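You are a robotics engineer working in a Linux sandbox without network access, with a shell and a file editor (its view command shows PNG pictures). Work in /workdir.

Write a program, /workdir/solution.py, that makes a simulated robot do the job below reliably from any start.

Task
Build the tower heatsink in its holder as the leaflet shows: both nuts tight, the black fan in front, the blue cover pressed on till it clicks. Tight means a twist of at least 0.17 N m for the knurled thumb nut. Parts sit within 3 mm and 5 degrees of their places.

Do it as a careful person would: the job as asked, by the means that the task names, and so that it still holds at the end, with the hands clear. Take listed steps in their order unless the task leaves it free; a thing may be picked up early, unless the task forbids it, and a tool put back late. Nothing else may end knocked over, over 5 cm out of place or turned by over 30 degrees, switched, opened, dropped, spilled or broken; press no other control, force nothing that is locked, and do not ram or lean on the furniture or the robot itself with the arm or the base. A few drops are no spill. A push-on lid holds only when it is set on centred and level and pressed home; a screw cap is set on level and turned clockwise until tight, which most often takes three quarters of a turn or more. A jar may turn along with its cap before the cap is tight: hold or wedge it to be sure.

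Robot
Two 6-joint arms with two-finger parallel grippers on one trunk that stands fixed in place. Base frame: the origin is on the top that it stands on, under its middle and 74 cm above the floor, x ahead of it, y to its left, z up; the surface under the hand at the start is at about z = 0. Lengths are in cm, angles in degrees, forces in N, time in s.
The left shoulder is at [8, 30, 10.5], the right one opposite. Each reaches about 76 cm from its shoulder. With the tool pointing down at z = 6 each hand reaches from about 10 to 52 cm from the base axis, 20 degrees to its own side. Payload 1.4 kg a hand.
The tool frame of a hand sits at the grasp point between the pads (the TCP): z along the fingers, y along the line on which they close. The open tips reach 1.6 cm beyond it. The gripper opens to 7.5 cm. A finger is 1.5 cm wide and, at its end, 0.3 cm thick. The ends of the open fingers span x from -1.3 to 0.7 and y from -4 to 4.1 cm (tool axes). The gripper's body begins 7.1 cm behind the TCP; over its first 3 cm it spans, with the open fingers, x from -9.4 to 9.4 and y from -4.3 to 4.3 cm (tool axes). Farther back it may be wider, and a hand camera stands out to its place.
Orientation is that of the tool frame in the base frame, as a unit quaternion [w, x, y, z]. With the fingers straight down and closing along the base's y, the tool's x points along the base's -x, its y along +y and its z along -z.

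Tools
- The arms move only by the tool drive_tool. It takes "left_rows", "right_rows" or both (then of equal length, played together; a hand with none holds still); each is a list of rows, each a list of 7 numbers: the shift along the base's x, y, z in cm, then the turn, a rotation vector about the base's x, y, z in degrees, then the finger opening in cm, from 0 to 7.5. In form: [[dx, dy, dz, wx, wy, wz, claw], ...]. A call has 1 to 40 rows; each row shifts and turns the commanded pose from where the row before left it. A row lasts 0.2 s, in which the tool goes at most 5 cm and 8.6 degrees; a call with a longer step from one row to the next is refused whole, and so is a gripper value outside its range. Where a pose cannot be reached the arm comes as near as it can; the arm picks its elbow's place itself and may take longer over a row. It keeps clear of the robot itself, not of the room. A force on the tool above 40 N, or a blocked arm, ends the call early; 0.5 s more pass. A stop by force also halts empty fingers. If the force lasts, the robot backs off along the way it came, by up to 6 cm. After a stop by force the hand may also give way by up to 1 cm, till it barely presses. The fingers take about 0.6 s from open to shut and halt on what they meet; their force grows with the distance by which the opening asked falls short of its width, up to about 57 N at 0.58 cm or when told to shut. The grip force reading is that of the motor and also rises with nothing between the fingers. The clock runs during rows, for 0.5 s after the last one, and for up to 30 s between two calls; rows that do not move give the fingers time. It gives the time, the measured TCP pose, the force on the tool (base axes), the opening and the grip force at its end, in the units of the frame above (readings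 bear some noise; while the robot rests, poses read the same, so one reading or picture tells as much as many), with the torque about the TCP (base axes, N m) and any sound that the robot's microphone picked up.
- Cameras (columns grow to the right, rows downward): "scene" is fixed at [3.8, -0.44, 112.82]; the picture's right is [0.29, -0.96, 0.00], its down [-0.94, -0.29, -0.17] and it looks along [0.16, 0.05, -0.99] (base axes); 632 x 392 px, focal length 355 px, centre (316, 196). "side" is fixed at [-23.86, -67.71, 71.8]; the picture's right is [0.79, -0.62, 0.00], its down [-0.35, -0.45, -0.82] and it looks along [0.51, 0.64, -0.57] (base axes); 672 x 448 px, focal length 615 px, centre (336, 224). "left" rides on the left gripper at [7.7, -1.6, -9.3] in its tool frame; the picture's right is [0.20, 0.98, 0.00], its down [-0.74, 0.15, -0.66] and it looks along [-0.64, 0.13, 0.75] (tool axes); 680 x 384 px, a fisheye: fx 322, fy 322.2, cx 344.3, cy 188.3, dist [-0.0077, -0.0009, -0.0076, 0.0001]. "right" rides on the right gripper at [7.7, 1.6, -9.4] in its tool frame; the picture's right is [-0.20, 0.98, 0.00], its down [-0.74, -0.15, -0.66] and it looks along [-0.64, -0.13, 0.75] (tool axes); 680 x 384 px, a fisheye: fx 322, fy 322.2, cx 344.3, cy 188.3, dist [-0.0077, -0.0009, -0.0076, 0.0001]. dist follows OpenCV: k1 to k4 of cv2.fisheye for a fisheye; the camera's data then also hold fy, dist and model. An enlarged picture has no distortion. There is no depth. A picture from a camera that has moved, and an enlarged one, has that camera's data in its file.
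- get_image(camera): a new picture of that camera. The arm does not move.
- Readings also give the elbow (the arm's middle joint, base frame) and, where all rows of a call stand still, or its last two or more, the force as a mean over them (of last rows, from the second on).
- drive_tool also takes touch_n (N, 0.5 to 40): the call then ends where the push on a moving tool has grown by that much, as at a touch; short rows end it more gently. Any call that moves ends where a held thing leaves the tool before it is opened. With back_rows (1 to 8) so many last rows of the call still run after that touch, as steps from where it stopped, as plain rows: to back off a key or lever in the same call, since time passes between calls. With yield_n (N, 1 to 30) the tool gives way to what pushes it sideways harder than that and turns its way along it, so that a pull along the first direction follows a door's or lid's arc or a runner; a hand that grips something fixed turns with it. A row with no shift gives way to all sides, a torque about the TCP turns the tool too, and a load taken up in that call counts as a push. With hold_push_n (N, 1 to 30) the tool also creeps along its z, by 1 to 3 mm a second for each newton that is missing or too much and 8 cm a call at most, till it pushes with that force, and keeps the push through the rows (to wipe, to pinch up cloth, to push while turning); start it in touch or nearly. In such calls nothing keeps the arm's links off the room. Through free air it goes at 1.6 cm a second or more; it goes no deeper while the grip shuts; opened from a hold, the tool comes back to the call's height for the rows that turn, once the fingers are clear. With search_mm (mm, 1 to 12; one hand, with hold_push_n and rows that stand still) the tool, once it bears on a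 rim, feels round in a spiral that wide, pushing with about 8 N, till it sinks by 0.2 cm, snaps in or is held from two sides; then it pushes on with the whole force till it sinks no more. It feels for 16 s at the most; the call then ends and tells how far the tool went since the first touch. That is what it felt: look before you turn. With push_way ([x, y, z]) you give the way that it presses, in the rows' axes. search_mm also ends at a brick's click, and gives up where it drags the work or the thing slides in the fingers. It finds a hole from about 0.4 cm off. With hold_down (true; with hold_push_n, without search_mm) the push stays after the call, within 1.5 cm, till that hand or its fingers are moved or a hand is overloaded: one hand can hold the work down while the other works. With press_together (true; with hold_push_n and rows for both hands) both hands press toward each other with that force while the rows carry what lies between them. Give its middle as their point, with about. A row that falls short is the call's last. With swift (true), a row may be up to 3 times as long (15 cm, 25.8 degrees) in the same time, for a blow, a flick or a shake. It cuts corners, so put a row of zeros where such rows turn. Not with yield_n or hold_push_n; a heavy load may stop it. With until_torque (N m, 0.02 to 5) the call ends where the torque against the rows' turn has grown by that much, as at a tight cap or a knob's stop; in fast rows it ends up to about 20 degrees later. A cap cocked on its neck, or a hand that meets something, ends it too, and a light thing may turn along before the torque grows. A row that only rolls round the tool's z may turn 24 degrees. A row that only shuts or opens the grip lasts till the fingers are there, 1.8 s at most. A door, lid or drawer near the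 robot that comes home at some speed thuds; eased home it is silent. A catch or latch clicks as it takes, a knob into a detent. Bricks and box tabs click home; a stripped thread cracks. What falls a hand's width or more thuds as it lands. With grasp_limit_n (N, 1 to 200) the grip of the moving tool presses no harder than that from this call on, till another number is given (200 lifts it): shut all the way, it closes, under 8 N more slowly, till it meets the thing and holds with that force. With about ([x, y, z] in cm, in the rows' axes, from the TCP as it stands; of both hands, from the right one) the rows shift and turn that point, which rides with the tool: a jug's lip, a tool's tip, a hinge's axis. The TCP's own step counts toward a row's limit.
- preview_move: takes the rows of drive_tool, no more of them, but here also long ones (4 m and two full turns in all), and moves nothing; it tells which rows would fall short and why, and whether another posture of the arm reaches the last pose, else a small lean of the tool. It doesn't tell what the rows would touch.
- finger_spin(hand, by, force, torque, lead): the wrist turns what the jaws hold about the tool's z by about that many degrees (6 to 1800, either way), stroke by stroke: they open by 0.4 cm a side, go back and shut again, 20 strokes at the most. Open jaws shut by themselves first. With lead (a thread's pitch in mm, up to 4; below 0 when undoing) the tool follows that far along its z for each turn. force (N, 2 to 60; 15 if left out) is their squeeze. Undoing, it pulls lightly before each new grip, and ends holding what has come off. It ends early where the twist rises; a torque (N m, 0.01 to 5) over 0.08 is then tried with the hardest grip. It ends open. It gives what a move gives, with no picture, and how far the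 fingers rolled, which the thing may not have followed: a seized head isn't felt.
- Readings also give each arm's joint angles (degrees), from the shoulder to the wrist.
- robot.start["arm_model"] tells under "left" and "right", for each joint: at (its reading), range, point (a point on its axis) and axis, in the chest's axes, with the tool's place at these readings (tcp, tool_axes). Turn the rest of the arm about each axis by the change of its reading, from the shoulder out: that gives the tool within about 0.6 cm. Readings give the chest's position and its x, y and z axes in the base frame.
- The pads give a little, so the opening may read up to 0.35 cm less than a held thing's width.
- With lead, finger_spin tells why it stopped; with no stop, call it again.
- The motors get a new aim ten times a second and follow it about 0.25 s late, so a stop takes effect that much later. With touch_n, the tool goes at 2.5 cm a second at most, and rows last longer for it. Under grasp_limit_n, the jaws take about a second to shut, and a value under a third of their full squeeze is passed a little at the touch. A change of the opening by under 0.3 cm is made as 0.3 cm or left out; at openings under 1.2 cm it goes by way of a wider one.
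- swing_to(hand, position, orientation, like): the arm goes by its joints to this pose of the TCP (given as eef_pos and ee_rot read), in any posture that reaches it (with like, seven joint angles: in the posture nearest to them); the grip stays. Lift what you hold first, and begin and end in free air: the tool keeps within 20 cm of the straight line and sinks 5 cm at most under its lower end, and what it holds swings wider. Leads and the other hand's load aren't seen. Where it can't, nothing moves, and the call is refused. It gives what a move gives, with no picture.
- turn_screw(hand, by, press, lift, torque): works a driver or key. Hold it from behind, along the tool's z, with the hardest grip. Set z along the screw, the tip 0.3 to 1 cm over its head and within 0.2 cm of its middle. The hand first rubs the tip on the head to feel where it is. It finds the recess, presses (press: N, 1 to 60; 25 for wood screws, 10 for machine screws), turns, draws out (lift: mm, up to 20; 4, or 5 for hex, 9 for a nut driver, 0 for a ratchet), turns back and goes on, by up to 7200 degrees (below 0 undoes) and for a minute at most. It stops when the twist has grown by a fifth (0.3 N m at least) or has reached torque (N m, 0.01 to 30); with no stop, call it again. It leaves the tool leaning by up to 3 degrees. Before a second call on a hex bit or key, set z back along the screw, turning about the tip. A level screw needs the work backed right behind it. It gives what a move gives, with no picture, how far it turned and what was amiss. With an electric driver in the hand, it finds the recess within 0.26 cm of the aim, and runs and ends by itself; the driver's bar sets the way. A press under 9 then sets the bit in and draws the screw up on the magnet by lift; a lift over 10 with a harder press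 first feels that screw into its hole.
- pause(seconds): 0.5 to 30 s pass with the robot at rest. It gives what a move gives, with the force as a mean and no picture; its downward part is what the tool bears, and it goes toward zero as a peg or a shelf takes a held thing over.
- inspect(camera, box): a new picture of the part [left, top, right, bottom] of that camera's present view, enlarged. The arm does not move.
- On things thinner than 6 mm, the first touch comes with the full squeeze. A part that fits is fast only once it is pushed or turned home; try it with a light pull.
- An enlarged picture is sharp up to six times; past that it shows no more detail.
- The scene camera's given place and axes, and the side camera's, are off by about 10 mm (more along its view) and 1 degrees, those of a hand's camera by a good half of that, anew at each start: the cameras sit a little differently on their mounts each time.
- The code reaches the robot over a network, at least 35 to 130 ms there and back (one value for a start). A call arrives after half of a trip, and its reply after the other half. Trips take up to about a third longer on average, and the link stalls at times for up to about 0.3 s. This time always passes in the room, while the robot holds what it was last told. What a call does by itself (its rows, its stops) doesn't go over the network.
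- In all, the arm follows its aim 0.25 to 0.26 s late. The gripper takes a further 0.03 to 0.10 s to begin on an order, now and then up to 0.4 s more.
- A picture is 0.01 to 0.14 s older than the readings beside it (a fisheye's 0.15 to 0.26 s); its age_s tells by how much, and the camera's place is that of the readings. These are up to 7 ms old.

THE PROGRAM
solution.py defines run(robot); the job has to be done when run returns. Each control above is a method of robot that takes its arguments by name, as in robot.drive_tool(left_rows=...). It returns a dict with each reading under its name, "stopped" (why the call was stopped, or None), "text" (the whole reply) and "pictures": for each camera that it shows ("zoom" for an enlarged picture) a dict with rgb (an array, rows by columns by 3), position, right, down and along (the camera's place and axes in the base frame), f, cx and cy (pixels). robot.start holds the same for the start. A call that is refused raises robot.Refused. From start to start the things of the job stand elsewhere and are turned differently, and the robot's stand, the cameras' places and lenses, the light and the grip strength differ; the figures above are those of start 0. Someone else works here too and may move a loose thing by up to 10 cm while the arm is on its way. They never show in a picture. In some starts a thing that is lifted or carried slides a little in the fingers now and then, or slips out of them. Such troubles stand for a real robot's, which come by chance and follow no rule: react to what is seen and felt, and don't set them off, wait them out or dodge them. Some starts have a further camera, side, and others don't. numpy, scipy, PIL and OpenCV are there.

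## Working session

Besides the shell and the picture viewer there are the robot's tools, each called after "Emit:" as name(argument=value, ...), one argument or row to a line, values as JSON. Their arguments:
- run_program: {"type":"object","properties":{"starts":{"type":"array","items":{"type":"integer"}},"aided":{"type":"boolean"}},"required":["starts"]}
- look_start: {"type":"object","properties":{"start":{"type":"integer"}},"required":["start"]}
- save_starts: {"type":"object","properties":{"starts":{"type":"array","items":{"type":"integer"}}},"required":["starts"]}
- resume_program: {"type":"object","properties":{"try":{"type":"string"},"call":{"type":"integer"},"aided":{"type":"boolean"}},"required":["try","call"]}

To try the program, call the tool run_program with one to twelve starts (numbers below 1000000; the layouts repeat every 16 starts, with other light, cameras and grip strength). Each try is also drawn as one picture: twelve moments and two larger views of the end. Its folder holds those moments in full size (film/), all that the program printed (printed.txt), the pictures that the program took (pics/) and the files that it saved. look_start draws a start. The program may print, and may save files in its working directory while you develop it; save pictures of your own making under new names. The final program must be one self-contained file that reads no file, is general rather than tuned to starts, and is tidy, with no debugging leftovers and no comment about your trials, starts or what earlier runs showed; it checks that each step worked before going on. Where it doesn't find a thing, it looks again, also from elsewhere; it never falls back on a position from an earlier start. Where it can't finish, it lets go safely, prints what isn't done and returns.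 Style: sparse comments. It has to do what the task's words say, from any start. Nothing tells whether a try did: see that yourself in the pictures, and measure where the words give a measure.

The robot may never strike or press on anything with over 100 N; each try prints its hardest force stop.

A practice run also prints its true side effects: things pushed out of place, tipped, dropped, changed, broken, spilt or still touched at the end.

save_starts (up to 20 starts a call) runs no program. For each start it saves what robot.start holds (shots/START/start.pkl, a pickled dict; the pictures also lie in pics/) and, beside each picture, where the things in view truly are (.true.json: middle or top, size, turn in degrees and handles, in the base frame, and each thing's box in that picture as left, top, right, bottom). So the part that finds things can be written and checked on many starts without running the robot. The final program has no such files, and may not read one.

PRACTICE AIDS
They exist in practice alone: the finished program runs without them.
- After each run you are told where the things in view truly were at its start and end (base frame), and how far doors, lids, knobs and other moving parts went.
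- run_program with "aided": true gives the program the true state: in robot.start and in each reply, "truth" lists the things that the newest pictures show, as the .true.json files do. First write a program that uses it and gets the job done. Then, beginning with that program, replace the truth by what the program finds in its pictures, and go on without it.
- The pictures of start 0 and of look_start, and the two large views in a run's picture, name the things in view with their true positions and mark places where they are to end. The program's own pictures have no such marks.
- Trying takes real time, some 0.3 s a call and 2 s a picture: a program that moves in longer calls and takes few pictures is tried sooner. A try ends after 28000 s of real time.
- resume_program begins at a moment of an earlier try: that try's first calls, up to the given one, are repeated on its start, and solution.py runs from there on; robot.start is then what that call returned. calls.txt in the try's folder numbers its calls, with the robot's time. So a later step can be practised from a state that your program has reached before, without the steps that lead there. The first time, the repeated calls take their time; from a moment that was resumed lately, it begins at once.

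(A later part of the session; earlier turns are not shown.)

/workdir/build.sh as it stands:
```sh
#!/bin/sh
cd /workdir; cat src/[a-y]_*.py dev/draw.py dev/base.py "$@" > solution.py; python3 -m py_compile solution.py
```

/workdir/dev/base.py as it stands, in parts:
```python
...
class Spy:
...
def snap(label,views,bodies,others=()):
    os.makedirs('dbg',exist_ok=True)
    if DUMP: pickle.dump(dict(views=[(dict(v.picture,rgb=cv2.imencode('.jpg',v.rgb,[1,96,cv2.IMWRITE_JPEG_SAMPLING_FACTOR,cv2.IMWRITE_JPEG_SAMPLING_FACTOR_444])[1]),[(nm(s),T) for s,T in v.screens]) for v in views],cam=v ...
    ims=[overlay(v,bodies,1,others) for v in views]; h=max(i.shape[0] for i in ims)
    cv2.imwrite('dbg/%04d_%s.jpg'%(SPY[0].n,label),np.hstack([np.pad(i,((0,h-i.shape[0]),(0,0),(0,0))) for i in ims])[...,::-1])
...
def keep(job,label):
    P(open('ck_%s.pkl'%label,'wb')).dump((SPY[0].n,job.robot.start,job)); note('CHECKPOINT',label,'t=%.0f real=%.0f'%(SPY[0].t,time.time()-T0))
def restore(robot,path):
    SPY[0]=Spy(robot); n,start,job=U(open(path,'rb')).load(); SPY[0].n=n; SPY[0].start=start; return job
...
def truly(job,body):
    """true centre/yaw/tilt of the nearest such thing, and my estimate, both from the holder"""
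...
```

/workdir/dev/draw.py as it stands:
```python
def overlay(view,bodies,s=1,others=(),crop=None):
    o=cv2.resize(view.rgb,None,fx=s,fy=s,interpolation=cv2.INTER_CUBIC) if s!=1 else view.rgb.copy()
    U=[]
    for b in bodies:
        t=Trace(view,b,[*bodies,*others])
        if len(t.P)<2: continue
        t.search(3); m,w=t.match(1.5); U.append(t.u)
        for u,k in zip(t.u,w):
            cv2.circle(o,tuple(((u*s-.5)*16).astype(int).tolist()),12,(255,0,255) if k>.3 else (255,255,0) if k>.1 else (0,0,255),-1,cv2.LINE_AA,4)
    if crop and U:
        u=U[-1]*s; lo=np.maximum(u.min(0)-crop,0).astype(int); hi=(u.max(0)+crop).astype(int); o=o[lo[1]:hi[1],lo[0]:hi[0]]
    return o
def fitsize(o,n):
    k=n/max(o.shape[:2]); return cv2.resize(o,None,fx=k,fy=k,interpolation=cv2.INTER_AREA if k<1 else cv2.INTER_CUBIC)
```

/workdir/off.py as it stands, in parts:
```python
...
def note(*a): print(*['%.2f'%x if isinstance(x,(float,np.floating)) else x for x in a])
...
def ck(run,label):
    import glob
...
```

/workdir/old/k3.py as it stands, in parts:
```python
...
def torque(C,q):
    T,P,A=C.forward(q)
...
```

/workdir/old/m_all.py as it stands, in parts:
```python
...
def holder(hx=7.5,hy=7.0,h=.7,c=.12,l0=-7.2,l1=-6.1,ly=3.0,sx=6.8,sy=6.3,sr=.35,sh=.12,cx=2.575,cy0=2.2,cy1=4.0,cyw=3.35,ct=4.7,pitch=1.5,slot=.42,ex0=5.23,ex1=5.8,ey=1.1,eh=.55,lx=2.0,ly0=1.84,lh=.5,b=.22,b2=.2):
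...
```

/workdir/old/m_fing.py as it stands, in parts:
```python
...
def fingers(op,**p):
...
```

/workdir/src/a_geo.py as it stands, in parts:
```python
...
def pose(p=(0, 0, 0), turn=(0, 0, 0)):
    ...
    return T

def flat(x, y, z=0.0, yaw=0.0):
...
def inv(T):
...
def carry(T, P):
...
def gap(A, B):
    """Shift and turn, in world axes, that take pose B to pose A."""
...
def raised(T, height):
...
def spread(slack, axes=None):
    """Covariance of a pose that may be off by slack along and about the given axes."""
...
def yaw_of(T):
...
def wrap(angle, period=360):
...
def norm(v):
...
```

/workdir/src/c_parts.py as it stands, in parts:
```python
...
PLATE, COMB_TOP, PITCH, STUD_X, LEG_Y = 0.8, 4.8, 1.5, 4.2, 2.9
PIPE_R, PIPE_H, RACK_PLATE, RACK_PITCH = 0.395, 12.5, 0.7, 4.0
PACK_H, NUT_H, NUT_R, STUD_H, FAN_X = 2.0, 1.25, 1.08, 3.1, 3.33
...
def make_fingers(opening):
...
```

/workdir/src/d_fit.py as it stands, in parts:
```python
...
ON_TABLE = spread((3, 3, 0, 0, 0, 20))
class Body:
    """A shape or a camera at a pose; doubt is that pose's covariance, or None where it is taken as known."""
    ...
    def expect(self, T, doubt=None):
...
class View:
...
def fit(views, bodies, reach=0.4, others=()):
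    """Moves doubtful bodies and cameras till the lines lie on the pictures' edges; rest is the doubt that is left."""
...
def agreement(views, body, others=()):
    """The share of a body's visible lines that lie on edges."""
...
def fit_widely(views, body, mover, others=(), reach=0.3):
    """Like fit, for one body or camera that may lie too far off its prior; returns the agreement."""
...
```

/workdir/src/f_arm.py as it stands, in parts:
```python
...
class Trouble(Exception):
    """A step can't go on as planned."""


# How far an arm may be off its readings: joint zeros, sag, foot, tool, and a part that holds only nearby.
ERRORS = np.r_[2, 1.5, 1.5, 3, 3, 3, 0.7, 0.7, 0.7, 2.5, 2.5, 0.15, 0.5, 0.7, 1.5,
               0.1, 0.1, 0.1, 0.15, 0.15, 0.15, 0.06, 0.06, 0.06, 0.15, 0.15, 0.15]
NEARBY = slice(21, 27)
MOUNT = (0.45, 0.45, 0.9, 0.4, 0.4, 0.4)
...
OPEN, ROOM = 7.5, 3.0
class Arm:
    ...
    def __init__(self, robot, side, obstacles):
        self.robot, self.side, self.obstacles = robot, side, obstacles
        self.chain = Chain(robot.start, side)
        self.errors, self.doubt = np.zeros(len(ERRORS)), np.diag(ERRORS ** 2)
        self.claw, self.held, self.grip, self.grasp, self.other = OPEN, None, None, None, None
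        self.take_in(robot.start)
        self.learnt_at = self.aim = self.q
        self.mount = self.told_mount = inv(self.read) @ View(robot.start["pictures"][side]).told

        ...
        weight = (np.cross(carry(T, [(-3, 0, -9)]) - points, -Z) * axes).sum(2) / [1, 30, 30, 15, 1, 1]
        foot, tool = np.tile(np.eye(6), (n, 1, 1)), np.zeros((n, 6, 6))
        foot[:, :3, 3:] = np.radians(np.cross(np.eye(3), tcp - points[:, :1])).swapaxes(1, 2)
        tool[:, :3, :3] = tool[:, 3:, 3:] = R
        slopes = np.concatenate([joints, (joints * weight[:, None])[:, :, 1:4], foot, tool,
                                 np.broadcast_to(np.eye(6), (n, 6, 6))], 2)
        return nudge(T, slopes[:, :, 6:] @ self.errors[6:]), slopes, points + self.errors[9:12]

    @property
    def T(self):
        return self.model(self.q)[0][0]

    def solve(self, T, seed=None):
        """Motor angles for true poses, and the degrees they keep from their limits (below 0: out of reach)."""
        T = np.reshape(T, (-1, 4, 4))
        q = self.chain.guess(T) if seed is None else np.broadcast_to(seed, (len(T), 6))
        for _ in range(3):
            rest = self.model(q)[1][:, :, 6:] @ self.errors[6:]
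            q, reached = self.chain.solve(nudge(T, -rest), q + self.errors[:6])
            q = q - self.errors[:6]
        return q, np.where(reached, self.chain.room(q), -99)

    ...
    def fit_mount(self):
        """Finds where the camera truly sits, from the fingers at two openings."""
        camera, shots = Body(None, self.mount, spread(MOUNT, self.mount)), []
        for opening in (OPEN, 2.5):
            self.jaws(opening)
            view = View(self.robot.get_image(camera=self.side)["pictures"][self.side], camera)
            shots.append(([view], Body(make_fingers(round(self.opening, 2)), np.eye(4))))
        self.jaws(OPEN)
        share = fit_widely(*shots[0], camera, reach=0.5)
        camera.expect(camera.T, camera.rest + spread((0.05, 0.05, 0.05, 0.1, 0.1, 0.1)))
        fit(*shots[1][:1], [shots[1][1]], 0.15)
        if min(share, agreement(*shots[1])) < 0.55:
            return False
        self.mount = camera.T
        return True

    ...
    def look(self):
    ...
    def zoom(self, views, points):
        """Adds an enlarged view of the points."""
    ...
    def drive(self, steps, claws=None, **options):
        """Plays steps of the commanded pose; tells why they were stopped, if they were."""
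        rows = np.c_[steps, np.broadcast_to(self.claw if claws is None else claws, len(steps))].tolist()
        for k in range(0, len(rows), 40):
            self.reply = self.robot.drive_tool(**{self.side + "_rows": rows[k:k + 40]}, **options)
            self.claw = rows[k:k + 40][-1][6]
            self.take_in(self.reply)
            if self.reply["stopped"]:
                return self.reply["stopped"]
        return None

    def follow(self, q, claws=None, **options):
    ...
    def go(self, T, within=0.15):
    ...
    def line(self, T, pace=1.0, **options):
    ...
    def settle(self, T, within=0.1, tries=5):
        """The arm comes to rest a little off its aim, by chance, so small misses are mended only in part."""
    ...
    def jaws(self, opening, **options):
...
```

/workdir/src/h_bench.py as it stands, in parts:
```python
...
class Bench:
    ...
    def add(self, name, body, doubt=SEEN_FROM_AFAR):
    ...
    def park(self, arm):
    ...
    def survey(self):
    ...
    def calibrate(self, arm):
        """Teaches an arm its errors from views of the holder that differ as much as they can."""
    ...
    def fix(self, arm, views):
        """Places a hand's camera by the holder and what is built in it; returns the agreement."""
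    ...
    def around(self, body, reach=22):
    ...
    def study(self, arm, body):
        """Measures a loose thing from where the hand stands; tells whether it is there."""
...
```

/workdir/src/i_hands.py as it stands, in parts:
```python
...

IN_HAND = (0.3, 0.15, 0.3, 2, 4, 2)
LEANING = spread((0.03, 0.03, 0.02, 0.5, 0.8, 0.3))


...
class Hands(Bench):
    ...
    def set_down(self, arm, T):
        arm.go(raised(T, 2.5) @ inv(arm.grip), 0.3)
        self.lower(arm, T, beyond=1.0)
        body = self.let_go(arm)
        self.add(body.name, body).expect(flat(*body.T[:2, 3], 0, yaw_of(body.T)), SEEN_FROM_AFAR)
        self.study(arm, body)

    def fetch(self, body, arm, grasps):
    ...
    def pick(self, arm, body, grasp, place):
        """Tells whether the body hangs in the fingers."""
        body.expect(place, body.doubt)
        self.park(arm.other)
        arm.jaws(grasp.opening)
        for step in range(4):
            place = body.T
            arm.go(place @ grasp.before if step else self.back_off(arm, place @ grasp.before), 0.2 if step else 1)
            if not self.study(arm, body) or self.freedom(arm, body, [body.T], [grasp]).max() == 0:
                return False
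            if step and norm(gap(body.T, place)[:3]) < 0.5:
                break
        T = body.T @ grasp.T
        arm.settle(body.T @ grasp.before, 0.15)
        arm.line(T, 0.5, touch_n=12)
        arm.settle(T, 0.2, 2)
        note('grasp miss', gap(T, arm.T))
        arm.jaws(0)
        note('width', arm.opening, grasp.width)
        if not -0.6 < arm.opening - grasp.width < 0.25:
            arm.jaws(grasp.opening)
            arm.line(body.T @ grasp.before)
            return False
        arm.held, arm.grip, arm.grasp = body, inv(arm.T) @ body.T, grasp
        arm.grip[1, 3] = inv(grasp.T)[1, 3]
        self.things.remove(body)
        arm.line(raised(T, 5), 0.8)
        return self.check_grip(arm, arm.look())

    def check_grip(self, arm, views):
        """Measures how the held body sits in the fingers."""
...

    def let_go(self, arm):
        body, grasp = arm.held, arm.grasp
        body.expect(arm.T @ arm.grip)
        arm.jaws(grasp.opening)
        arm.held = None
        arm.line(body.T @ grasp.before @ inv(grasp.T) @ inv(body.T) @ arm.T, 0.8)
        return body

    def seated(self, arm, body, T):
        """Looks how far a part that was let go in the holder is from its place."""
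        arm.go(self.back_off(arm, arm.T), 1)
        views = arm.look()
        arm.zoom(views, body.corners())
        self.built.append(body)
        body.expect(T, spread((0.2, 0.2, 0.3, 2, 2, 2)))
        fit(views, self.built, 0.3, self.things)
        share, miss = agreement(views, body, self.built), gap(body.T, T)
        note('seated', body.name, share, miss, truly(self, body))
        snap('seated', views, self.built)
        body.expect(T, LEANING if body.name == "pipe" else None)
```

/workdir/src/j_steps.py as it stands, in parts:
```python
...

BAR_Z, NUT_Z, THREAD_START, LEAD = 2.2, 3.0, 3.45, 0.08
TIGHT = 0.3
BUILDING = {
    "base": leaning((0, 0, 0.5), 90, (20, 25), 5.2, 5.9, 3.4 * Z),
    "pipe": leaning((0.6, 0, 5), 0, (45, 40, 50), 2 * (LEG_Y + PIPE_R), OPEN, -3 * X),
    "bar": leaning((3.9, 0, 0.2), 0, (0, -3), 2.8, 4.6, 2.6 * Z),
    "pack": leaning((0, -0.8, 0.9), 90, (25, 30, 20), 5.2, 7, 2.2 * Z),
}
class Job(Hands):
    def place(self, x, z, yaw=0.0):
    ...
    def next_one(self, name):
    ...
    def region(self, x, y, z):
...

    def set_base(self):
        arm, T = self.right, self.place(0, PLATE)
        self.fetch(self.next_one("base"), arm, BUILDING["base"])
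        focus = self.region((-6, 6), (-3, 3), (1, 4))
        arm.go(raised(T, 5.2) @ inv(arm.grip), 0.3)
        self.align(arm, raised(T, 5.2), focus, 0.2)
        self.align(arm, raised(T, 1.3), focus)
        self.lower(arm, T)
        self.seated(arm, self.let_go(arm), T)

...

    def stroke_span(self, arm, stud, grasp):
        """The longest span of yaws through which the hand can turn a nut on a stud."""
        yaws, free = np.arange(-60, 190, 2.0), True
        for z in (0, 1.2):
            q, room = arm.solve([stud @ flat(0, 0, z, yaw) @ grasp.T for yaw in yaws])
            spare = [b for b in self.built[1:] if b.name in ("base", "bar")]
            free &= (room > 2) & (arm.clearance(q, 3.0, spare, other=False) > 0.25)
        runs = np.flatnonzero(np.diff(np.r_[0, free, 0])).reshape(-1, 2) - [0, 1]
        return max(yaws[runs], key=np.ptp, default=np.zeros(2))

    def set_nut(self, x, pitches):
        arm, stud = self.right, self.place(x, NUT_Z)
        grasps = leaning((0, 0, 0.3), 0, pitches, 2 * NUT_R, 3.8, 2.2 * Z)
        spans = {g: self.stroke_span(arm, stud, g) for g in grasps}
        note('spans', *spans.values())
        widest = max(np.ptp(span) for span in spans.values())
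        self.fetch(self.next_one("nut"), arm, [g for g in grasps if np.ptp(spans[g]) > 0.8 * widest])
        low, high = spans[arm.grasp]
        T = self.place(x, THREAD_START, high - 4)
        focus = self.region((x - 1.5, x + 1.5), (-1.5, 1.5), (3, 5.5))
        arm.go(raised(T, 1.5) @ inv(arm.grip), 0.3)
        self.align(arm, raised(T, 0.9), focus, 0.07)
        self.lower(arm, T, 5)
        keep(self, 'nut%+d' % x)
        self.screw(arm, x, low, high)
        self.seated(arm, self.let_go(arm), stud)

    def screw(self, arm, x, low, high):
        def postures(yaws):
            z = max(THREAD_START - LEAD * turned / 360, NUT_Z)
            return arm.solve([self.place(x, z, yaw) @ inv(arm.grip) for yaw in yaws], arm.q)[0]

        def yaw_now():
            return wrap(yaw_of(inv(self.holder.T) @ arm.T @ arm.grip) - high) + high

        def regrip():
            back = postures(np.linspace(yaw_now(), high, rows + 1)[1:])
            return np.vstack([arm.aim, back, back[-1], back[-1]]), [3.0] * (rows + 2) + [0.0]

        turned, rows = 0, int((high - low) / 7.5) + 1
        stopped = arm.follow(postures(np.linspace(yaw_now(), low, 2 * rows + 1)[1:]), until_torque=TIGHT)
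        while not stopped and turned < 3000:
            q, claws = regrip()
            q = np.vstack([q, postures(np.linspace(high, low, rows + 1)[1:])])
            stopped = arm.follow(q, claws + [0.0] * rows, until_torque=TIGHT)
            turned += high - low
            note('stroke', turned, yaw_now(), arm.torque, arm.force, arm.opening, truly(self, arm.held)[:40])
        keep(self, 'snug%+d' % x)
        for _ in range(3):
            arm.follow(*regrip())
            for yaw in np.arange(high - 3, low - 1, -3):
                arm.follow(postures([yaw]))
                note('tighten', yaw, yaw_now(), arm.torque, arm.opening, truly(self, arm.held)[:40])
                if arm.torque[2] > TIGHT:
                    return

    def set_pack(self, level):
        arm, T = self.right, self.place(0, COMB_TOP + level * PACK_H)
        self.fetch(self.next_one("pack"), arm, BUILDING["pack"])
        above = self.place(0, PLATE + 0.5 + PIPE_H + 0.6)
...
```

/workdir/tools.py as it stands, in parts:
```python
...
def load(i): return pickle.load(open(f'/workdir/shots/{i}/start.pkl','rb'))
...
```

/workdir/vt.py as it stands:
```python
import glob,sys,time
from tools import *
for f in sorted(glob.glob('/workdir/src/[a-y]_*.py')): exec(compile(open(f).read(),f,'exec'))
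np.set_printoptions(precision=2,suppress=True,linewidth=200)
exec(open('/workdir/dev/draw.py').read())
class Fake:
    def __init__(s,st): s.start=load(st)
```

```bash
cd /workdir && ls runs/021_start3/pics | sed -n '60,100p' | tr '\n' ' '; cat > d8.py <<'E'
exec(open('off.py').read())
import json,glob
j=ck(21,'base'); a=j.left
for f in sorted(glob.glob('runs/021_start3/pics/*left.json'))[8:16]:
    d=json.load(open(f)); d['rgb']=np.zeros((4,4,3)); d.setdefault('f',322); 
    try: v=View(d)
    except Exception as e: print(d); break
    print(f[-14:],(v.told@inv(a.told_mount))[:3,3])
print(a.told_mount,a.mount)
E
python3 d8.py; grep -E "^(70|74|77|80) " runs/021_start3/moves.txt | cut -c1-120
```

```text
068_zoom.png 073_right.json 073_right.png 074_zoom.json 074_zoom.png 081_right.json 081_right.png 082_zoom.json 082_zoom.png 087_left.json 087_left.png 092_left.json 092_left.png 099_left.json 099_left.png 103_left.json 103_left.png 104_zoom.json 104_zoom.png 106_left.json 106_left.png 107_zoom.json 107_zoom.png 109_left.json 109_left.png 110_zoom.json 110_zoom.png 117_left.json 117_left.png 118_zoom.json 118_zoom.png 122_left.json 122_left.png 124_left.json 124_left.png 130_left.json 130_left.png 138_left.json 138_left.png 139_zoom.json 139_zoom.png /087_left.json [30.48 18.67  9.31]
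/092_left.json [37.47 19.09  6.11]
/099_left.json [40.58 19.2  11.03]
/103_left.json [38.83 -8.97 11.54]
/106_left.json [38.85 -8.96 11.52]
/109_left.json [38.86 -8.96 11.53]
/117_left.json [29.37 -9.93 10.64]
/122_left.json [34.59 18.76  9.68]
[[ 0.2  -0.74 -0.64  7.82]
 [ 0.98  0.15  0.13 -1.56]
 [ 0.   -0.66  0.75 -9.23]
 [ 0.    0.    0.    1.  ]] [[ 0.2  -0.74 -0.65  7.96]
 [ 0.98  0.15  0.13 -1.52]
 [ 0.01 -0.66  0.75 -9.43]
 [ 0.    0.    0.    1.  ]]
70 drive t130 l n19 d[ 24.65 -34.69  -8.44  17.14 -14.59 -93.85] c7.50  -> p[30.61 18.7   9.29] F[ 0.64 -0.74  0.83] M[ 
74 drive t134 l n3 d[-0.07  0.08 -0.04  0.2   0.05  0.13] c7.50  -> p[37.58 19.1   6.1 ] F[ 0.43 -0.21 -0.57] M[-0.02 -0
77 drive t137 l n3 d[-0.05  0.11 -0.08  0.1   0.24  0.26] c7.50  -> p[37.59 19.08  6.16] F[-0.43  0.04 -0.25] M[ 0.    0
80 drive t144 l n9 d[ 0.04  0.    4.99 -0.    0.01  0.  ] c0.00  -> p[40.67 19.23 11.01] F[ 0.16 -0.17 -1.64] M[ 0.01 -0
```

```bash
cd /workdir && python3 - <<'E'
s=open('src/f_arm.py').read()
s=s.replace('''            shots.append(([view], Body(make_fingers(round(self.opening, 2)), np.eye(4))))
''','''            shots.append(([view], Body(make_fingers(round(self.opening, 2)), np.eye(4))))
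            self.told_mount = inv(self.read) @ view.told
''')
open('src/f_arm.py','w').write(s)
E
cat > dev/t2.py <<'E'
def run(robot):
    j=restore(robot,'/workdir/runs/021_start3/ck_nut-4.pkl'); arm=j.right; x=-STUD_X
    T=j.place(x,THREAD_START,164)
    arm.line(raised(T,0.9)@inv(arm.grip)); arm.jaws(0)
    r=j.robot.get_image(camera='right'); note(list(r)); v=View(r['pictures']['right']); note(gap(inv(arm.read)@v.told,arm.told_mount))
    def show(l):
        v=arm.look(); arm.zoom(v,j.region((x - 1.5, x + 1.5), (-1.5, 1.5), (3, 5.5))); j.check_grip(arm,v); j.fix(arm,v)
        note(l,gap(arm.T@arm.grip,T),truly(j,arm.held))
    show('start')
    for d in [(0,0),(.12,0),(0,.12),(-.12,0),(0,-.12),(.24,0),(0,.24),(-.24,0),(0,-.24)]:
        S=pose((*d,0))@T@inv(arm.grip)
        arm.line(raised(S,1.2)); arm.line(raised(S,0.7)); arm.settle(raised(S,0.7),0.05); show('above%s'%(d,))
        for h in (0.45,0.2,-0.05,-0.3):
            arm.line(raised(S,h),0.15); note('  ',h,gap(arm.T@arm.grip,T),arm.force)
        show('down')
        arm.line(raised(S,0.7),0.3)
E
./build.sh dev/t2.py
```

```text
(no output)
```

Emit:
resume_program(
  try="021_start3",
  call=219,
  aided=true,
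)

```text
start 3: the program ran to its end; ended at 539 s after 137 calls; force stops 0; side effects: tw nut0 is still touched; picture: runs/023_start3/film.png
truly, at the start (base frame, cm): copper base block middle [28.2, 19.4, 1.6], turned 58.0 degrees; looped heat pipe middle [40.6, 18.5, 7.0], turned -90.0 degrees; looped heat pipe middle [44.4, 18.5, 7.0], turned -90.0 degrees; looped heat pipe middle [48.4, 18.5, 7.0], turned -90.0 degrees; clamp bar middle [60.1, 26.3, 0.9], turned -110.0 degrees; fin pack middle [18.6, -14.3, 1.0], turned 95.0 degrees; fin pack middle [23.1, -40.1, 1.0], turned -98.0 degrees; fin pack middle [16.2, -1.3, 1.0], turned -49.0 degrees; fin pack middle [36.5, -43.7, 1.0], turned -40.0 degrees; slide-on fan middle [35.1, -26.2, 4.2], turned -116.0 degrees; slide-on fan middle [44.8, -31.8, 4.2], turned -128.0 degrees; knurled thumb nut middle [25.6, -1.1, 0.7], turned -63.0 degrees; knurled thumb nut middle [33.5, 6.2, 0.7], turned -114.0 degrees; top cover middle [45.5, 1.7, 0.7], turned -105.0 degrees; carton middle [48.0, 43.5, 4.5], turned 0.0 degrees; tower heatsink leaflet middle [62.2, -10.5, 13.3], turned -91.0 degrees
truly, at the end (base frame, cm): copper base block middle [37.0, -10.5, 2.4], turned 90.0 degrees; looped heat pipe middle [38.6, -10.5, 7.6], turned -90.0 degrees; looped heat pipe middle [37.1, -10.5, 7.6], turned -90.0 degrees; looped heat pipe middle [35.6, -10.5, 7.6], turned -90.0 degrees; clamp bar middle [37.0, -10.5, 3.1], turned 90.0 degrees; fin pack middle [18.6, -14.3, 1.0], turned 95.0 degrees; fin pack middle [23.1, -40.1, 1.0], turned -98.0 degrees; fin pack middle [16.2, -1.3, 1.0], turned -49.0 degrees; fin pack middle [36.5, -43.7, 1.0], turned -40.0 degrees; slide-on fan middle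 [35.1, -26.2, 4.2], turned -116.0 degrees; slide-on fan middle [44.8, -31.8, 4.2], turned -128.0 degrees; knurled thumb nut middle [32.9, -10.8, 4.6], turned -38.0 degrees; knurled thumb nut middle [33.5, 6.2, 0.7], turned -114.0 degrees; top cover middle [45.5, 1.7, 0.7], turned -105.0 degrees; tower heatsink leaflet middle [62.2, -10.5, 13.3], turned -91.0 degrees
```

```bash
cd /workdir && R=$(ls -d runs/* | tail -1); grep -v -E "^[0-9]+ (grip|fix)" $R/log.txt | cut -c1-130
```

```text
222 ['stopped', 'text', 'taken', 'truth', 'pictures']
222 [ 0.04 -0.05  0.03 -0.16  0.04 -0.05]
224 start [ 0.   -0.09  0.78 -0.63  0.23  0.12] TRUE [-4.1 -0.1  4.9] yaw -38.0 tilt 1 | mine [-4.19 -0.08  4.86] 74.1 0.7
233 above(0, 0) [-0.03  0.09  0.59  0.71  2.13  0.14] TRUE [-4.2  0.1  4.7] yaw -38.0 tilt 1 | mine [-4.21  0.08  4.66] 74.1 2.2
234    0.45 [-0.06  0.07  0.45  0.91  2.07  0.15] [ 0.   -0.32  0.34]
235    0.20 [-0.08  0.02  0.22  0.81  2.09  0.12] [-0.51 -0.06  0.63]
236    -0.05 [-0.11  0.03 -0.03  0.8   2.06  0.11] [-1.02  1.28  4.19]
237    -0.30 [-0.05  0.01 -0.07  0.47  1.75 -0.2 ] [-3.93 -0.69  6.26]
239 down [ 0.03 -0.    0.    0.22  1.45 -0.31] TRUE [-4.2  0.   4.1] yaw -39.0 tilt 0 | mine [-4.16 -0.01  4.08] 73.7 1.5
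247 above(0.12, 0) [ 0.32 -0.05  0.82 -0.03 -1.89 -0.13] TRUE [-3.9 -0.1  4.8] yaw -39.0 tilt 2 | mine [-3.9  -0.04  4.9 ] 73.9 1.
248    0.45 [ 0.1   0.04  0.62  0.17 -1.81  0.12] [ 0.19 -0.15  0.6 ]
249    0.20 [ 0.33 -0.02  0.55 -0.   -2.52 -0.12] [-1.04  0.11  3.98]
250    -0.05 [ 0.43 -0.09  0.53 -0.22 -3.08 -0.02] [-2.7  -0.54  5.05]
251    -0.30 [ 0.65 -0.11  0.52 -0.57 -4.01 -0.19] [-3.65  0.73  8.3 ]
253 down [ 0.71 -0.07  0.52 -0.25 -4.38 -0.19] TRUE [-3.6  0.   4.6] yaw -39.0 tilt 4 | mine [-3.54 -0.05  4.59] 73.8 4.4
260 above(0, 0.12) [ 0.02  0.11  0.63 -0.16  1.89 -0.22] TRUE [-4.2  0.1  4.7] yaw -39.0 tilt 1 | mine [-4.16  0.12  4.71] 73.8 1.
261    0.45 [-0.11  0.09  0.47  0.1   1.99 -0.2 ] [-0.07  0.53  0.23]
262    0.20 [-0.11  0.09  0.2  -0.    2.   -0.23] [-0.13 -0.28 -0.19]
263    -0.05 [-0.09  0.08  0.06  0.11  1.84 -0.32] [-2.62 -0.44  5.69]
264    -0.30 [-0.08  0.01 -0.01 -0.05  1.53 -0.33] [-6.76  0.55 10.87]
266 down [-0.    0.02 -0.01 -0.04  2.2  -0.35] TRUE [-4.2  0.1  4.1] yaw -39.0 tilt 1 | mine [-4.18  0.02  4.06] 73.7 2.2
274 above(-0.12, 0) [-0.03 -0.05  0.67 -0.29  0.53 -0.02] TRUE [-4.2 -0.1  4.7] yaw -38.0 tilt 2 | mine [-4.22 -0.05  4.75] 74.0 0
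275    0.45 [-0.13  0.05  0.5  -0.23  0.68  0.1 ] [-0.16 -0.69 -0.28]
276    0.20 [-0.06 -0.02  0.39 -0.38  0.22 -0.03] [-2.8  -0.75  3.25]
277    -0.05 [-0.01 -0.04  0.36 -0.67 -0.21 -0.09] [-4.38  0.15  5.89]
278    -0.30 [-0.03 -0.06  0.31 -0.92 -0.54 -0.26] [-9.4   1.65 11.93]
280 down [ 0.05 -0.05  0.36 -0.91 -0.86 -0.12] TRUE [-4.1  0.   4.5] yaw -38.0 tilt 4 | mine [-4.16 -0.04  4.43] 73.9 1.3
286 above(0, -0.12) [ 0.1  -0.2   0.69  0.78  0.94 -0.17] TRUE [-4.  -0.3  4.7] yaw -39.0 tilt 0 | mine [-4.09 -0.21  4.76] 73.8 1
287    0.45 [ 0.01 -0.12  0.52  0.81  0.9   0.01] [-0.24 -0.48  1.44]
288    0.20 [ 0.22 -0.14  0.51  0.89  0.3  -0.16] [-1.21 -0.15  2.87]
289    -0.05 [ 0.36 -0.24  0.47  0.41 -0.51 -0.14] [-1.54 -0.12  5.37]
290    -0.30 [ 0.53 -0.28  0.46  0.38 -1.09 -0.34] [-2.33  0.29  6.69]
292 down [ 0.62 -0.26  0.5   0.33 -1.72 -0.34] TRUE [-3.6 -0.2  4.6] yaw -39.0 tilt 2 | mine [-3.59 -0.25  4.58] 73.7 1.8
302 above(0.24, 0) [ 0.35 -0.01  0.73  0.09  0.08 -0.07] TRUE [-3.8  0.   4.7] yaw -39.0 tilt 1 | mine [-3.85 -0.    4.81] 73.9 0.
303    0.45 [ 0.31  0.04  0.61  0.27  0.14 -0.09] [-0.15 -0.5   0.19]
304    0.20 [ 0.37 -0.01  0.54  0.22 -0.22 -0.08] [-1.15  0.5   3.2 ]
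305    -0.05 [ 0.59 -0.07  0.5   0.03 -1.15 -0.31] [-1.33 -0.03  5.3 ]
306    -0.30 [ 0.67 -0.01  0.22  0.06 -1.52 -0.16] [ 0.46 -0.46  2.54]
308 down [ 0.83 -0.05  0.26 -0.35 -3.68 -0.26] TRUE [-3.4  0.   4.3] yaw -39.0 tilt 3 | mine [-3.41 -0.03  4.33] 73.7 3.7
318 above(0, 0.24) [ 0.07  0.24  0.62  0.61  1.1  -0.18] TRUE [-4.1  0.2  4.6] yaw -39.0 tilt 2 | mine [-4.12  0.23  4.69] 73.8 1.
319    0.45 [-0.02  0.23  0.51  0.95  1.04 -0.2 ] [-0.05  1.34  1.63]
320    0.20 [ 0.    0.26  0.47  0.91  0.94 -0.08] [-0.39 -0.41  2.95]
321    -0.05 [ 0.21  0.2   0.44  0.69  0.01 -0.19] [-1.42  0.02  5.15]
322    -0.30 [ 0.36  0.16  0.39  0.67 -0.5  -0.41] [-2.16 -0.14  6.35]
324 down [ 0.46  0.2   0.43  0.37 -0.88 -0.38] TRUE [-3.8  0.2  4.6] yaw -39.0 tilt 1 | mine [-3.76  0.2   4.5 ] 73.6 1.0
333 above(-0.24, 0) [-0.15 -0.06  0.68 -0.15 -0.9  -0.35] TRUE [-4.4 -0.1  4.7] yaw -39.0 tilt 2 | mine [-4.36 -0.06  4.76] 73.7 0
334    0.45 [-0.16 -0.07  0.63 -0.02 -0.77 -0.33] [-0.48 -0.2   0.  ]
335    0.20 [-0.11 -0.07  0.47  0.12 -0.79 -0.41] [-0.4  -0.13  0.96]
336    -0.05 [-0.06 -0.08  0.2   0.13 -0.8  -0.41] [-0.39  0.15  0.24]
337    -0.30 [ 0.01 -0.04  0.1   0.12 -1.05 -0.52] [-3.16 -0.36  5.79]
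339 down [ 0.08 -0.03  0.06  0.17 -1.27 -0.53] TRUE [-4.2  0.   4.2] yaw -39.0 tilt 1 | mine [-4.13 -0.03  4.13] 73.5 1.3
349 above(0, -0.24) [ 0.13 -0.27  0.68  0.34 -0.58 -0.08] TRUE [-4.1 -0.3  4.7] yaw -38.0 tilt 2 | mine [-4.07 -0.27  4.75] 73.9 0
350    0.45 [ 0.04 -0.24  0.52  0.58 -0.52 -0.1 ] [-0.02  0.66  1.88]
351    0.20 [ 0.16 -0.22  0.49  0.51 -0.99 -0.09] [-1.07 -0.49  3.24]
352    -0.05 [ 0.38 -0.27  0.44  0.54 -1.88 -0.26] [-1.86 -0.15  5.91]
353    -0.30 [ 0.44 -0.27  0.41  0.26 -2.64 -0.03] [-2.57  0.75  7.73]
355 down [ 0.53 -0.28  0.48  0.32 -1.99 -0.18] TRUE [-3.7 -0.3  4.6] yaw -39.0 tilt 2 | mine [-3.68 -0.28  4.56] 73.8 2.0
```

```bash
cd /workdir && python3 - <<'E'
s=open('src/f_arm.py').read()
s=s.replace('''    """A step can't go on as planned."""

''','''    """A step can't go on as planned."""


class Dropped(Trouble):
    """The held part has left the fingers."""

''')
s=s.replace('''            if self.reply["stopped"]:
                return self.reply["stopped"]
        return None
''','''            if self.held and self.opening < self.grasp.width - 1:
                self.aim = self.q
                raise Dropped(f"the {self.held.name} slipped out of the fingers")
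            if self.reply["stopped"]:
                return self.reply["stopped"]
        return None
''')
s=s.replace('''        self.claw, self.held, self.grip, self.grasp, self.other = OPEN, None, None, None, None
''','''        self.claw, self.other = OPEN, None
        self.held = self.grasp = self.grip = self.first_grip = None
''')
s=s.replace('''    def solve(self, T, seed=None):
        """Motor''','''    @property
    def load(self):
        return self.T @ self.grip

    def solve(self, T, seed=None):
        """Motor''')
open('src/f_arm.py','w').write(s)

s=open('src/i_hands.py').read()
s=s.replace('''IN_HAND = (0.3, 0.15, 0.3, 2, 4, 2)
''','''FIRM, SLID = (0.1, 0.07, 0.1, 0.6, 0.8, 0.7), (0.5, 0.15, 0.5, 2, 6, 2)
''')
a=s.index('        arm.held, arm.grip, arm.grasp = body'); b=s.index('    def let_go')
s=s[:a]+'''        arm.held, arm.grasp, arm.grip = body, grasp, inv(arm.T) @ body.T
        arm.grip[1, 3] = inv(grasp.T)[1, 3]
        arm.first_grip = arm.grip
        self.things.remove(body)
        arm.line(raised(T, 5), 0.8)
        self.check_grip(arm, arm.look())
        return True

    def check_grip(self, arm, views):
        """Measures how the held body sits in the fingers."""
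        body, camera, others = arm.held, views[0].camera, self.around(arm.held)
        tool = camera.T @ inv(arm.mount)
        doubt, camera.doubt = camera.doubt, None
        body.expect(tool @ arm.first_grip, spread(FIRM, tool))
        fit(views, [body], 0.2, others)
        firm, arm.grip = agreement(views, body, others), inv(tool) @ body.T
        body.expect(tool @ arm.first_grip, spread(SLID, tool))
        slid = fit_widely(views, body, body, others)
        note('grip', body.name, firm, gap(arm.grip, arm.first_grip), slid, gap(inv(tool) @ body.T, arm.first_grip))
        if slid > max(firm + 0.08, 0.3):
            note('SLID')
            arm.grip = arm.first_grip = inv(tool) @ body.T
        camera.doubt, body.T = doubt, tool @ arm.grip
        snap('grip', views, [body], others)
        for view in views:
            view.screens = [*view.screens[:1], (body.shape, inv(camera.T) @ body.T)]

    def align(self, arm, goal, height, focus, within=0.1):
        """Brings the held body over its goal, by sight; goal gives a pose by the newest measures."""
        for _ in range(3):
            arm.settle(raised(goal(), height) @ inv(arm.grip), within, 3)
            views = arm.look()
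            arm.zoom(views, focus)
            self.check_grip(arm, views)
            share = self.fix(arm, views)
            miss = gap(raised(goal(), height), arm.load)
            note('align', share, miss, truly(self, arm.held))
            if max(norm(miss[:2]), norm(miss[3:]) / 8) < within + 0.15:
                break

    def feed(self, arm, goal, mouth, focus):
        """Feels the held body past the rim that it meets at the height mouth over its goal."""
        for _ in range(4):
            self.align(arm, goal, mouth + 0.5, focus)
            T, shift = goal(), np.array([0, 0, mouth - 0.5])
            arm.settle(raised(T, mouth + 0.25) @ inv(arm.grip), 0.07, 4)
            for k in range(9):
                arm.line(pose(shift) @ T @ inv(arm.grip), 0.15)
                miss = gap(arm.load, T)
                note('feed', shift, miss - [0, 0, mouth, 0, 0, 0], arm.force)
                if miss[2] < mouth - 0.22:
                    return
                probe = 0.07 * np.sqrt(k) * np.array([np.cos(2.4 * k), np.sin(2.4 * k)])
                shift[:2] = np.clip(shift[:2] + probe - miss[:2], -0.6, 0.6)
            arm.line(raised(T, mouth + 0.5) @ inv(arm.grip), 0.3)
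        raise Trouble(f"the {arm.held.name} doesn't go in")

    def lower(self, arm, T, force=8, beyond=0.4, within=0.3):
        """Lowers the held body till it bears on its place."""
        for k in range(5):
            stopped = arm.line(raised(T, -beyond) @ inv(arm.grip), 0.3, touch_n=force + 2 * k)
            miss = gap(arm.load, T)
            note('lower', bool(stopped), miss, arm.force)
            if miss[2] < within:
                return
            arm.line(raised(T, miss[2] + 0.3) @ inv(arm.grip), 0.3)
            self.check_grip(arm, arm.look())
            arm.settle(raised(T, gap(arm.load, T)[2]) @ inv(arm.grip), 0.07, 2)
        raise Trouble(f"the {arm.held.name} sticks on its way down")

'''+s[b:]
s=s.replace("body.expect(arm.T @ arm.grip)\n        arm.jaws","body.expect(arm.load)\n        arm.jaws")
s=s.replace("self.lower(arm, T, beyond=1.0)","self.lower(arm, T, beyond=1.0, within=0.8)")
s=s.replace('''        body.expect(T, LEANING if body.name == "pipe" else None)''','''        body.expect(T, spread(PLAY[body.name]))''')
s=s.replace('''LEANING = spread((0.03, 0.03, 0.02, 0.5, 0.8, 0.3))
''','''# How far a part may move in its place.
PLAY = {"base": (0.04, 0.04, 0.01, 0.1, 0.1, 0.6), "pipe": (0.03, 0.03, 0.02, 0.5, 0.8, 0.4),
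        "bar": (0.06, 0.06, 0.02, 0.3, 0.2, 0.8), "nut": (0.06, 0.06, 0.05, 1, 1, 1),
        "pack": (0.08, 0.08, 0.04, 0.3, 0.3, 0.7), "black fan": (0.1, 0.1, 0.05, 0.5, 0.5, 1),
        "white fan": (0.1, 0.1, 0.05, 0.5, 0.5, 1), "cover": (0.1, 0.1, 0.1, 1, 1, 1)}
''')
open('src/i_hands.py','w').write(s)

s=open('src/j_steps.py').read()
a=s.index('    def set_base'); b=s.index('    def stroke_span')
s=s[:a]+'''    def put(self, arm, goal, mouth, focus, hover=1.0):
        arm.go(raised(goal(), mouth + hover) @ inv(arm.grip), 0.3)
        self.feed(arm, goal, mouth, focus)

    def last(self, name):
        return [b for b in self.built[1:] if b.name == name][-1]

    def set_base(self):
        arm, T = self.right, self.place(0, PLATE)
        self.fetch(self.next_one("base"), arm, BUILDING["base"])
        focus = self.region((-6, 6), (-3, 3), (1, 4))
        arm.go(raised(T, 5.2) @ inv(arm.grip), 0.3)
        self.align(arm, lambda: T, 5.2, focus, 0.2)
        self.feed(arm, lambda: T, 0.57, focus)
        self.lower(arm, T)
        self.seated(arm, self.let_go(arm), T)

    def set_pipe(self, x):
        arm, T = self.left, self.place(x, PLATE + 0.5)
        self.fetch(self.next_one("pipe"), arm, BUILDING["pipe"])
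        self.put(arm, lambda: T, COMB_TOP - PLATE - 0.8, self.region((-2, 2), (-4, 4), (2, 9)), 1.2)
        self.lower(arm, T)
        self.seated(arm, self.let_go(arm), T)

    def set_bar(self):
        arm, T = self.right, self.place(0, BAR_Z)
        self.fetch(self.next_one("bar"), arm, BUILDING["bar"])
        leaning_in = T @ pose((3.9, 0, 0), (0, -17, 0)) @ pose((-3.9, 0, 0))
        arm.go(raised(leaning_in, 15.3) @ inv(arm.grip), 0.3)
        self.align(arm, lambda: leaning_in, 15.3, self.region((-5.5, 5.5), (-3, 3), (12, 15)), 0.2)
        arm.line(raised(T, 4) @ inv(arm.grip), touch_n=12)
        self.feed(arm, lambda: self.over("base", 0, BAR_Z), STUD_TOP - BAR_Z, self.region((-5.5, 5.5), (-2, 2), (2, 5)))
        self.lower(arm, T)
        self.seated(arm, self.let_go(arm), T)

    def over(self, name, x, z, yaw=0.0):
        """A place that is reckoned from where a built part was last seen."""
        T = self.last(name).T
        return flat(*T[:2, 3], 0, yaw_of(T)) @ flat(x, 0, z, yaw)

'''+s[b:]
s=s.replace("BAR_Z, NUT_Z, THREAD_START, LEAD = 2.2, 3.0, 3.45, 0.08","BAR_Z, NUT_Z, THREAD_START, STUD_TOP, PIPE_TOP, LEAD = 2.2, 3.0, 3.45, PLATE + STUD_H, PLATE + 0.5 + PIPE_H, 0.08")
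a=s.index('        T = self.place(x, THREAD_START, high - 4)')
s=s[:a]+'''        focus = self.region((x - 1.5, x + 1.5), (-1.5, 1.5), (3, 5.5))
        self.put(arm, lambda: self.over("bar", x, THREAD_START, high - 4), STUD_TOP - THREAD_START, focus)
        arm.line(self.over("bar", x, THREAD_START - 0.1, high - 4) @ inv(arm.grip), 0.15)
        keep(self, 'nut%+d' % x)
        self.screw(arm, x, low, high)
        self.seated(arm, self.let_go(arm), stud)

    def screw(self, arm, x, low, high):
        def postures(yaws):
            z = max(THREAD_START - LEAD * turned / 360, NUT_Z)
            return arm.solve([self.over("bar", x, z, yaw) @ inv(arm.grip) for yaw in yaws], arm.q)[0]

        def yaw_now():
            return wrap(yaw_of(inv(self.last("bar").T) @ arm.load) - high) + high

        def regrip():
            back = postures(np.linspace(yaw_now(), high, rows + 1)[1:])
            return np.vstack([arm.aim, back, back[-1], back[-1]]), [3.0] * (rows + 2) + [0.0]

        turned, rows = 0, int((high - low) / 7.5) + 1
        stopped = arm.follow(postures(np.linspace(yaw_now(), low, 2 * rows + 1)[1:]), until_torque=TIGHT)
        while not stopped and turned < 3000:
            q, claws = regrip()
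            q = np.vstack([q, postures(np.linspace(high, low, rows + 1)[1:])])
            stopped = arm.follow(q, claws + [0.0] * rows, until_torque=TIGHT)
            turned += high - low
            note('stroke', turned, yaw_now(), arm.torque, arm.force, arm.opening, truly(self, arm.held)[:40])
        keep(self, 'snug%+d' % x)
        for _ in range(3):
            arm.follow(*regrip())
            for yaw in np.arange(high - 3, low - 1, -3):
                arm.follow(postures([yaw]))
                note('tighten', yaw, yaw_now(), arm.torque, arm.opening, truly(self, arm.held)[:40])
                if arm.torque[2] > TIGHT:
                    return

    def on_pipes(self, z):
        """The middle of the pipes' tips, at a height."""
        tips = np.array([carry(b.T, (0, 0, PIPE_H)) - x * self.holder.T[:3, 0]
                         for b, x in zip([b for b in self.built[1:] if b.name == "pipe"], (PITCH, 0, -PITCH))])
        return flat(*(tips.min(0) + tips.max(0))[:2] / 2, z, yaw_of(self.holder.T))

    def set_pack(self, level):
        arm, z = self.right, COMB_TOP + level * PACK_H
        self.fetch(self.next_one("pack"), arm, BUILDING["pack"])
        keep(self, 'held_pack%d' % level)
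        self.put(arm, lambda: self.on_pipes(z), PIPE_TOP - z, self.region((-3, 3), (-4.2, 4.2), (11, 16.5)))
        self.lower(arm, self.place(0, z))
        self.seated(arm, self.let_go(arm), self.place(0, z))
'''
open('src/j_steps.py','w').write(s)
E
cat >> src/j_steps.py <<'E'

    def retry(self, step, *args):
        for _ in range(4):
            try:
                return step(*args)
            except Dropped as trouble:
                note(trouble)
                (arm,) = [a for a in self.arms if a.held]
                body, T, arm.held = arm.held, arm.load, None
                arm.jaws(OPEN)
                self.add(body.name, body).expect(flat(*T[:2, 3], 0, yaw_of(T)), ON_TABLE)
                self.study(arm, body)
E
cat > dev/t.py <<'E'
def run(robot):
    SPY[0]=robot=Spy(robot); j=Job(robot); j.survey()
    note([(b.name,b.T[:2,3],round(yaw_of(b.T))) for b in j.things+j.built])
    for a in j.arms:
        j.calibrate(a); note(a.errors[:15])
        if a is j.left: j.park(a)
    keep(j,'cal')
    j.retry(j.set_base); keep(j,'base')
    for x in (PITCH,0,-PITCH): j.retry(j.set_pipe,x)
    keep(j,'pipes')
    j.retry(j.set_bar); keep(j,'bar')
    j.retry(j.set_nut,-STUD_X,(-30,-25,-20)); keep(j,'nut1')
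    j.retry(j.set_nut,STUD_X,(0,-3,-6)); keep(j,'nut2')
    for k in range(4): j.retry(j.set_pack,k); keep(j,'pack%d'%k)
E
./build.sh dev/t.py
cat > lg.sh <<'E'
#!/bin/sh
# lg.sh PATTERN [N] [RUN]
cd /workdir; R=$(ls -d runs/${3:-}* | tail -1); grep -E "^[0-9]+ +($1)" $R/log.txt | tail -${2:-60} | sed 's/  */ /g; s/\[ /[/g; s/ \]/]/g; s/0\./\./g' | cut -c1-${W:-150}
E
chmod +x lg.sh
```

```text
(no output)
```

Emit:
run_program(
  starts=[3],
  aided=true,
)

```text
start 3: the program crashed; ended at 1038 s after 413 calls; force stops 0; side effects: none; picture: runs/024_start3/film.png
truly, at the start (base frame, cm): copper base block middle [28.2, 19.4, 1.6], turned 58.0 degrees; looped heat pipe middle [40.6, 18.5, 7.0], turned -90.0 degrees; looped heat pipe middle [44.4, 18.5, 7.0], turned -90.0 degrees; looped heat pipe middle [48.4, 18.5, 7.0], turned -90.0 degrees; clamp bar middle [60.1, 26.3, 0.9], turned -110.0 degrees; fin pack middle [18.6, -14.3, 1.0], turned 95.0 degrees; fin pack middle [23.1, -40.1, 1.0], turned -98.0 degrees; fin pack middle [16.2, -1.3, 1.0], turned -49.0 degrees; fin pack middle [36.5, -43.7, 1.0], turned -40.0 degrees; slide-on fan middle [35.1, -26.2, 4.2], turned -116.0 degrees; slide-on fan middle [44.8, -31.8, 4.2], turned -128.0 degrees; knurled thumb nut middle [25.6, -1.1, 0.7], turned -63.0 degrees; knurled thumb nut middle [33.5, 6.2, 0.7], turned -114.0 degrees; top cover middle [45.5, 1.7, 0.7], turned -105.0 degrees; carton middle [48.0, 43.5, 4.5], turned 0.0 degrees; tower heatsink leaflet middle [62.2, -10.5, 13.3], turned -91.0 degrees
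truly, at the end (base frame, cm): copper base block middle [37.0, -10.5, 2.4], turned 89.0 degrees; looped heat pipe middle [38.6, -10.5, 7.6], turned -90.0 degrees; looped heat pipe middle [37.0, -10.5, 7.6], turned -90.0 degrees; looped heat pipe middle [35.5, -10.5, 7.6], turned -90.0 degrees; clamp bar middle [37.0, -10.5, 3.1], turned 89.0 degrees; fin pack middle [37.0, -10.5, 5.8], turned 90.0 degrees; fin pack middle [23.1, -40.1, 1.0], turned -98.0 degrees; fin pack middle [16.2, -1.3, 1.0], turned -49.0 degrees; fin pack middle [36.5, -43.7, 1.0], turned -40.0 degrees; slide-on fan middle [35.1, -26.2, 4.2], turned -116.0 degrees; slide-on fan middle [44.8, -31.8, 4.2], turned -128.0 degrees; knurled thumb nut middle [32.8, -10.4, 3.7], turned -70.0 degrees; knurled thumb nut middle [41.2, -10.6, 3.7], turned 79.0 degrees; top cover middle [45.5, 1.7, 0.7], turned -105.0 degrees; tower heatsink leaflet middle [62.2, -10.5, 13.3], turned -91.0 degrees
Traceback (most recent call last):
  File "solution.py", line 1724, in run
    for k in range(4): j.retry(j.set_pack,k); keep(j,'pack%d'%k)
                       ~~~~~~~^^^^^^^^^^^^^^
  File "solution.py", line 1634, in retry
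    return step(*args)
  File "solution.py", line 1629, in set_pack
    self.seated(arm, self.let_go(arm), self.place(0, z))
    ~~~~~~~~~~~^^^^^^^^^^^^^^^^^^^^^^^^^^^^^^^^^^^^^^^^^
  File "solution.py", line 1490, in seated
    arm.go(self.back_off(arm, arm.T), 1)
    ~~~~~~^^^^^^^^^^^^^^^^^^^^^^^^^^^^^^
  File "solution.py", line 915, in go
    self.swing(q)
    ~~~~~~~~~~^^^
  File "solution.py", line 906, in swing
    stops = np.vstack([self.aim, *self.route(goal)])
                                  ~~~~~~~~~~^^^^^^
  File "solution.py", line 880, in route
    raise Trouble(f"the {self.side} arm finds no free way")
<run_path>.Trouble: the right arm finds no free way
```

```bash
cd /workdir && ./lg.sh "feed|lower|seated|SLID|CHECK|the |relay" 90
```

```text
42 CHECKPOINT cal t=82 real=66
65 feed [. . .07] [-.05 -.06 -.36 -.27 -.27 .19] [-.27 .58 .44]
66 lower True [-.03 -.09 .18 -.45 -.44 .23] [.6 .3 1.9]
71 seated base .56 [. .05 .02 .72 -.17 -.01] TRUE [. . 2.4] yaw 9.0 tilt 0 | mine [-. .03 2.37] 9.0 .7
71 CHECKPOINT base t=123 real=101
89 SLID
96 SLID
101 feed [. . 2.7] [.09 .05 -.61 .4 -.14 .2] [1.27 -2.11 .52]
102 lower True [.28 .07 .05 -.05 -.6 .64] [-1.53 -1.95 8.62]
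107 seated pipe .76 [.01 .03 .04 -.07 -.24 .44] TRUE [1.5 . 7.6] yaw -9.0 tilt 1 | mine [1.48 .04 7.6] -89.6 .3
118 SLID
128 feed [. . 2.7] [.07 .01 -.29 -. -.25 .22] [-.67 2. -.91]
129 lower False [.3 .08 -.02 . -.71 .48] [.17 .12 .47]
134 seated pipe .69 [.01 . .03 -.07 -.11 -.16] TRUE [. . 7.6] yaw -9.0 tilt 0 | mine [-. .01 7.59] 89.8 .1
155 feed [. . 2.7] [.14 -.01 -.5 -.09 -.23 .32] [.88 -1.66 -.3]
156 lower True [.26 . .06 -.53 -.72 1.02] [-.7 . .2]
161 seated pipe .67 [.02 -.04 .03 -.03 -.69 -.72] TRUE [-1.6 . 7.6] yaw -9.0 tilt 1 | mine [-1.55 -.04 7.6] 89.3 .7
161 CHECKPOINT pipes t=274 real=241
161 relay bar left 1.00 [21.5 12.] .00
174 lower True [-.1 .05 -.04 .4 .58 -.16] [.4 -.5 2.5]
204 feed [. . 1.2] [.04 .02 -.57 .17 .24 -.07] [.85 .81 -.43]
205 lower True [-.01 .02 -.02 .29 .01 .05] [-2. -.9 -.9]
210 seated bar .55 [.01 -.03 .01 -.04 .23 .17] TRUE [. . 3.1] yaw 9.0 tilt 0 | mine [.02 -.03 3.11] -89.8 .2
210 CHECKPOINT bar t=368 real=321
232 feed [. . -.05] [.06 -.07 -.16 -.18 -.78 .11] [-5.91 1.06 9.52]
233 feed [-.06 .07 -.05] [-.02 -.04 -.47 -.33 -.27 .06] [-.88 -.36 2.13]
234 CHECKPOINT nut-4 t=406 real=362
283 CHECKPOINT snug-4 t=655 real=680
302 seated nut .50 [.03 .1 -.1 .08 -.36 .] TRUE [-4.2 .1 3.7] yaw -7.0 tilt 0 | mine [-4.17 .1 3.52] -9.0 .4
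302 CHECKPOINT nut1 t=680 real=718
322 feed [. . -.05] [-.02 -.04 -.38 .23 .13 -.35] [.69 .23 -.29]
323 CHECKPOINT nut+4 t=719 real=753
371 CHECKPOINT snug+4 t=970 real=1082
380 seated nut .47 [-.06 -.08 .07 .1 1. -.] TRUE [4.2 -.1 3.7] yaw 79.0 tilt 0 | mine [4.15 -.08 3.7] 9.0 1.0
380 CHECKPOINT nut2 t=982 real=1099
389 the pack slipped out of the fingers
401 CHECKPOINT held_pack0 t=1014 real=1121
410 feed [. . 8.5] [-.03 .02 -.49 .18 .07 .22] [1.71 .79 .19]
411 lower True [-.08 -. .09 .35 -.07 .11] [-.3 .1 1.]
```

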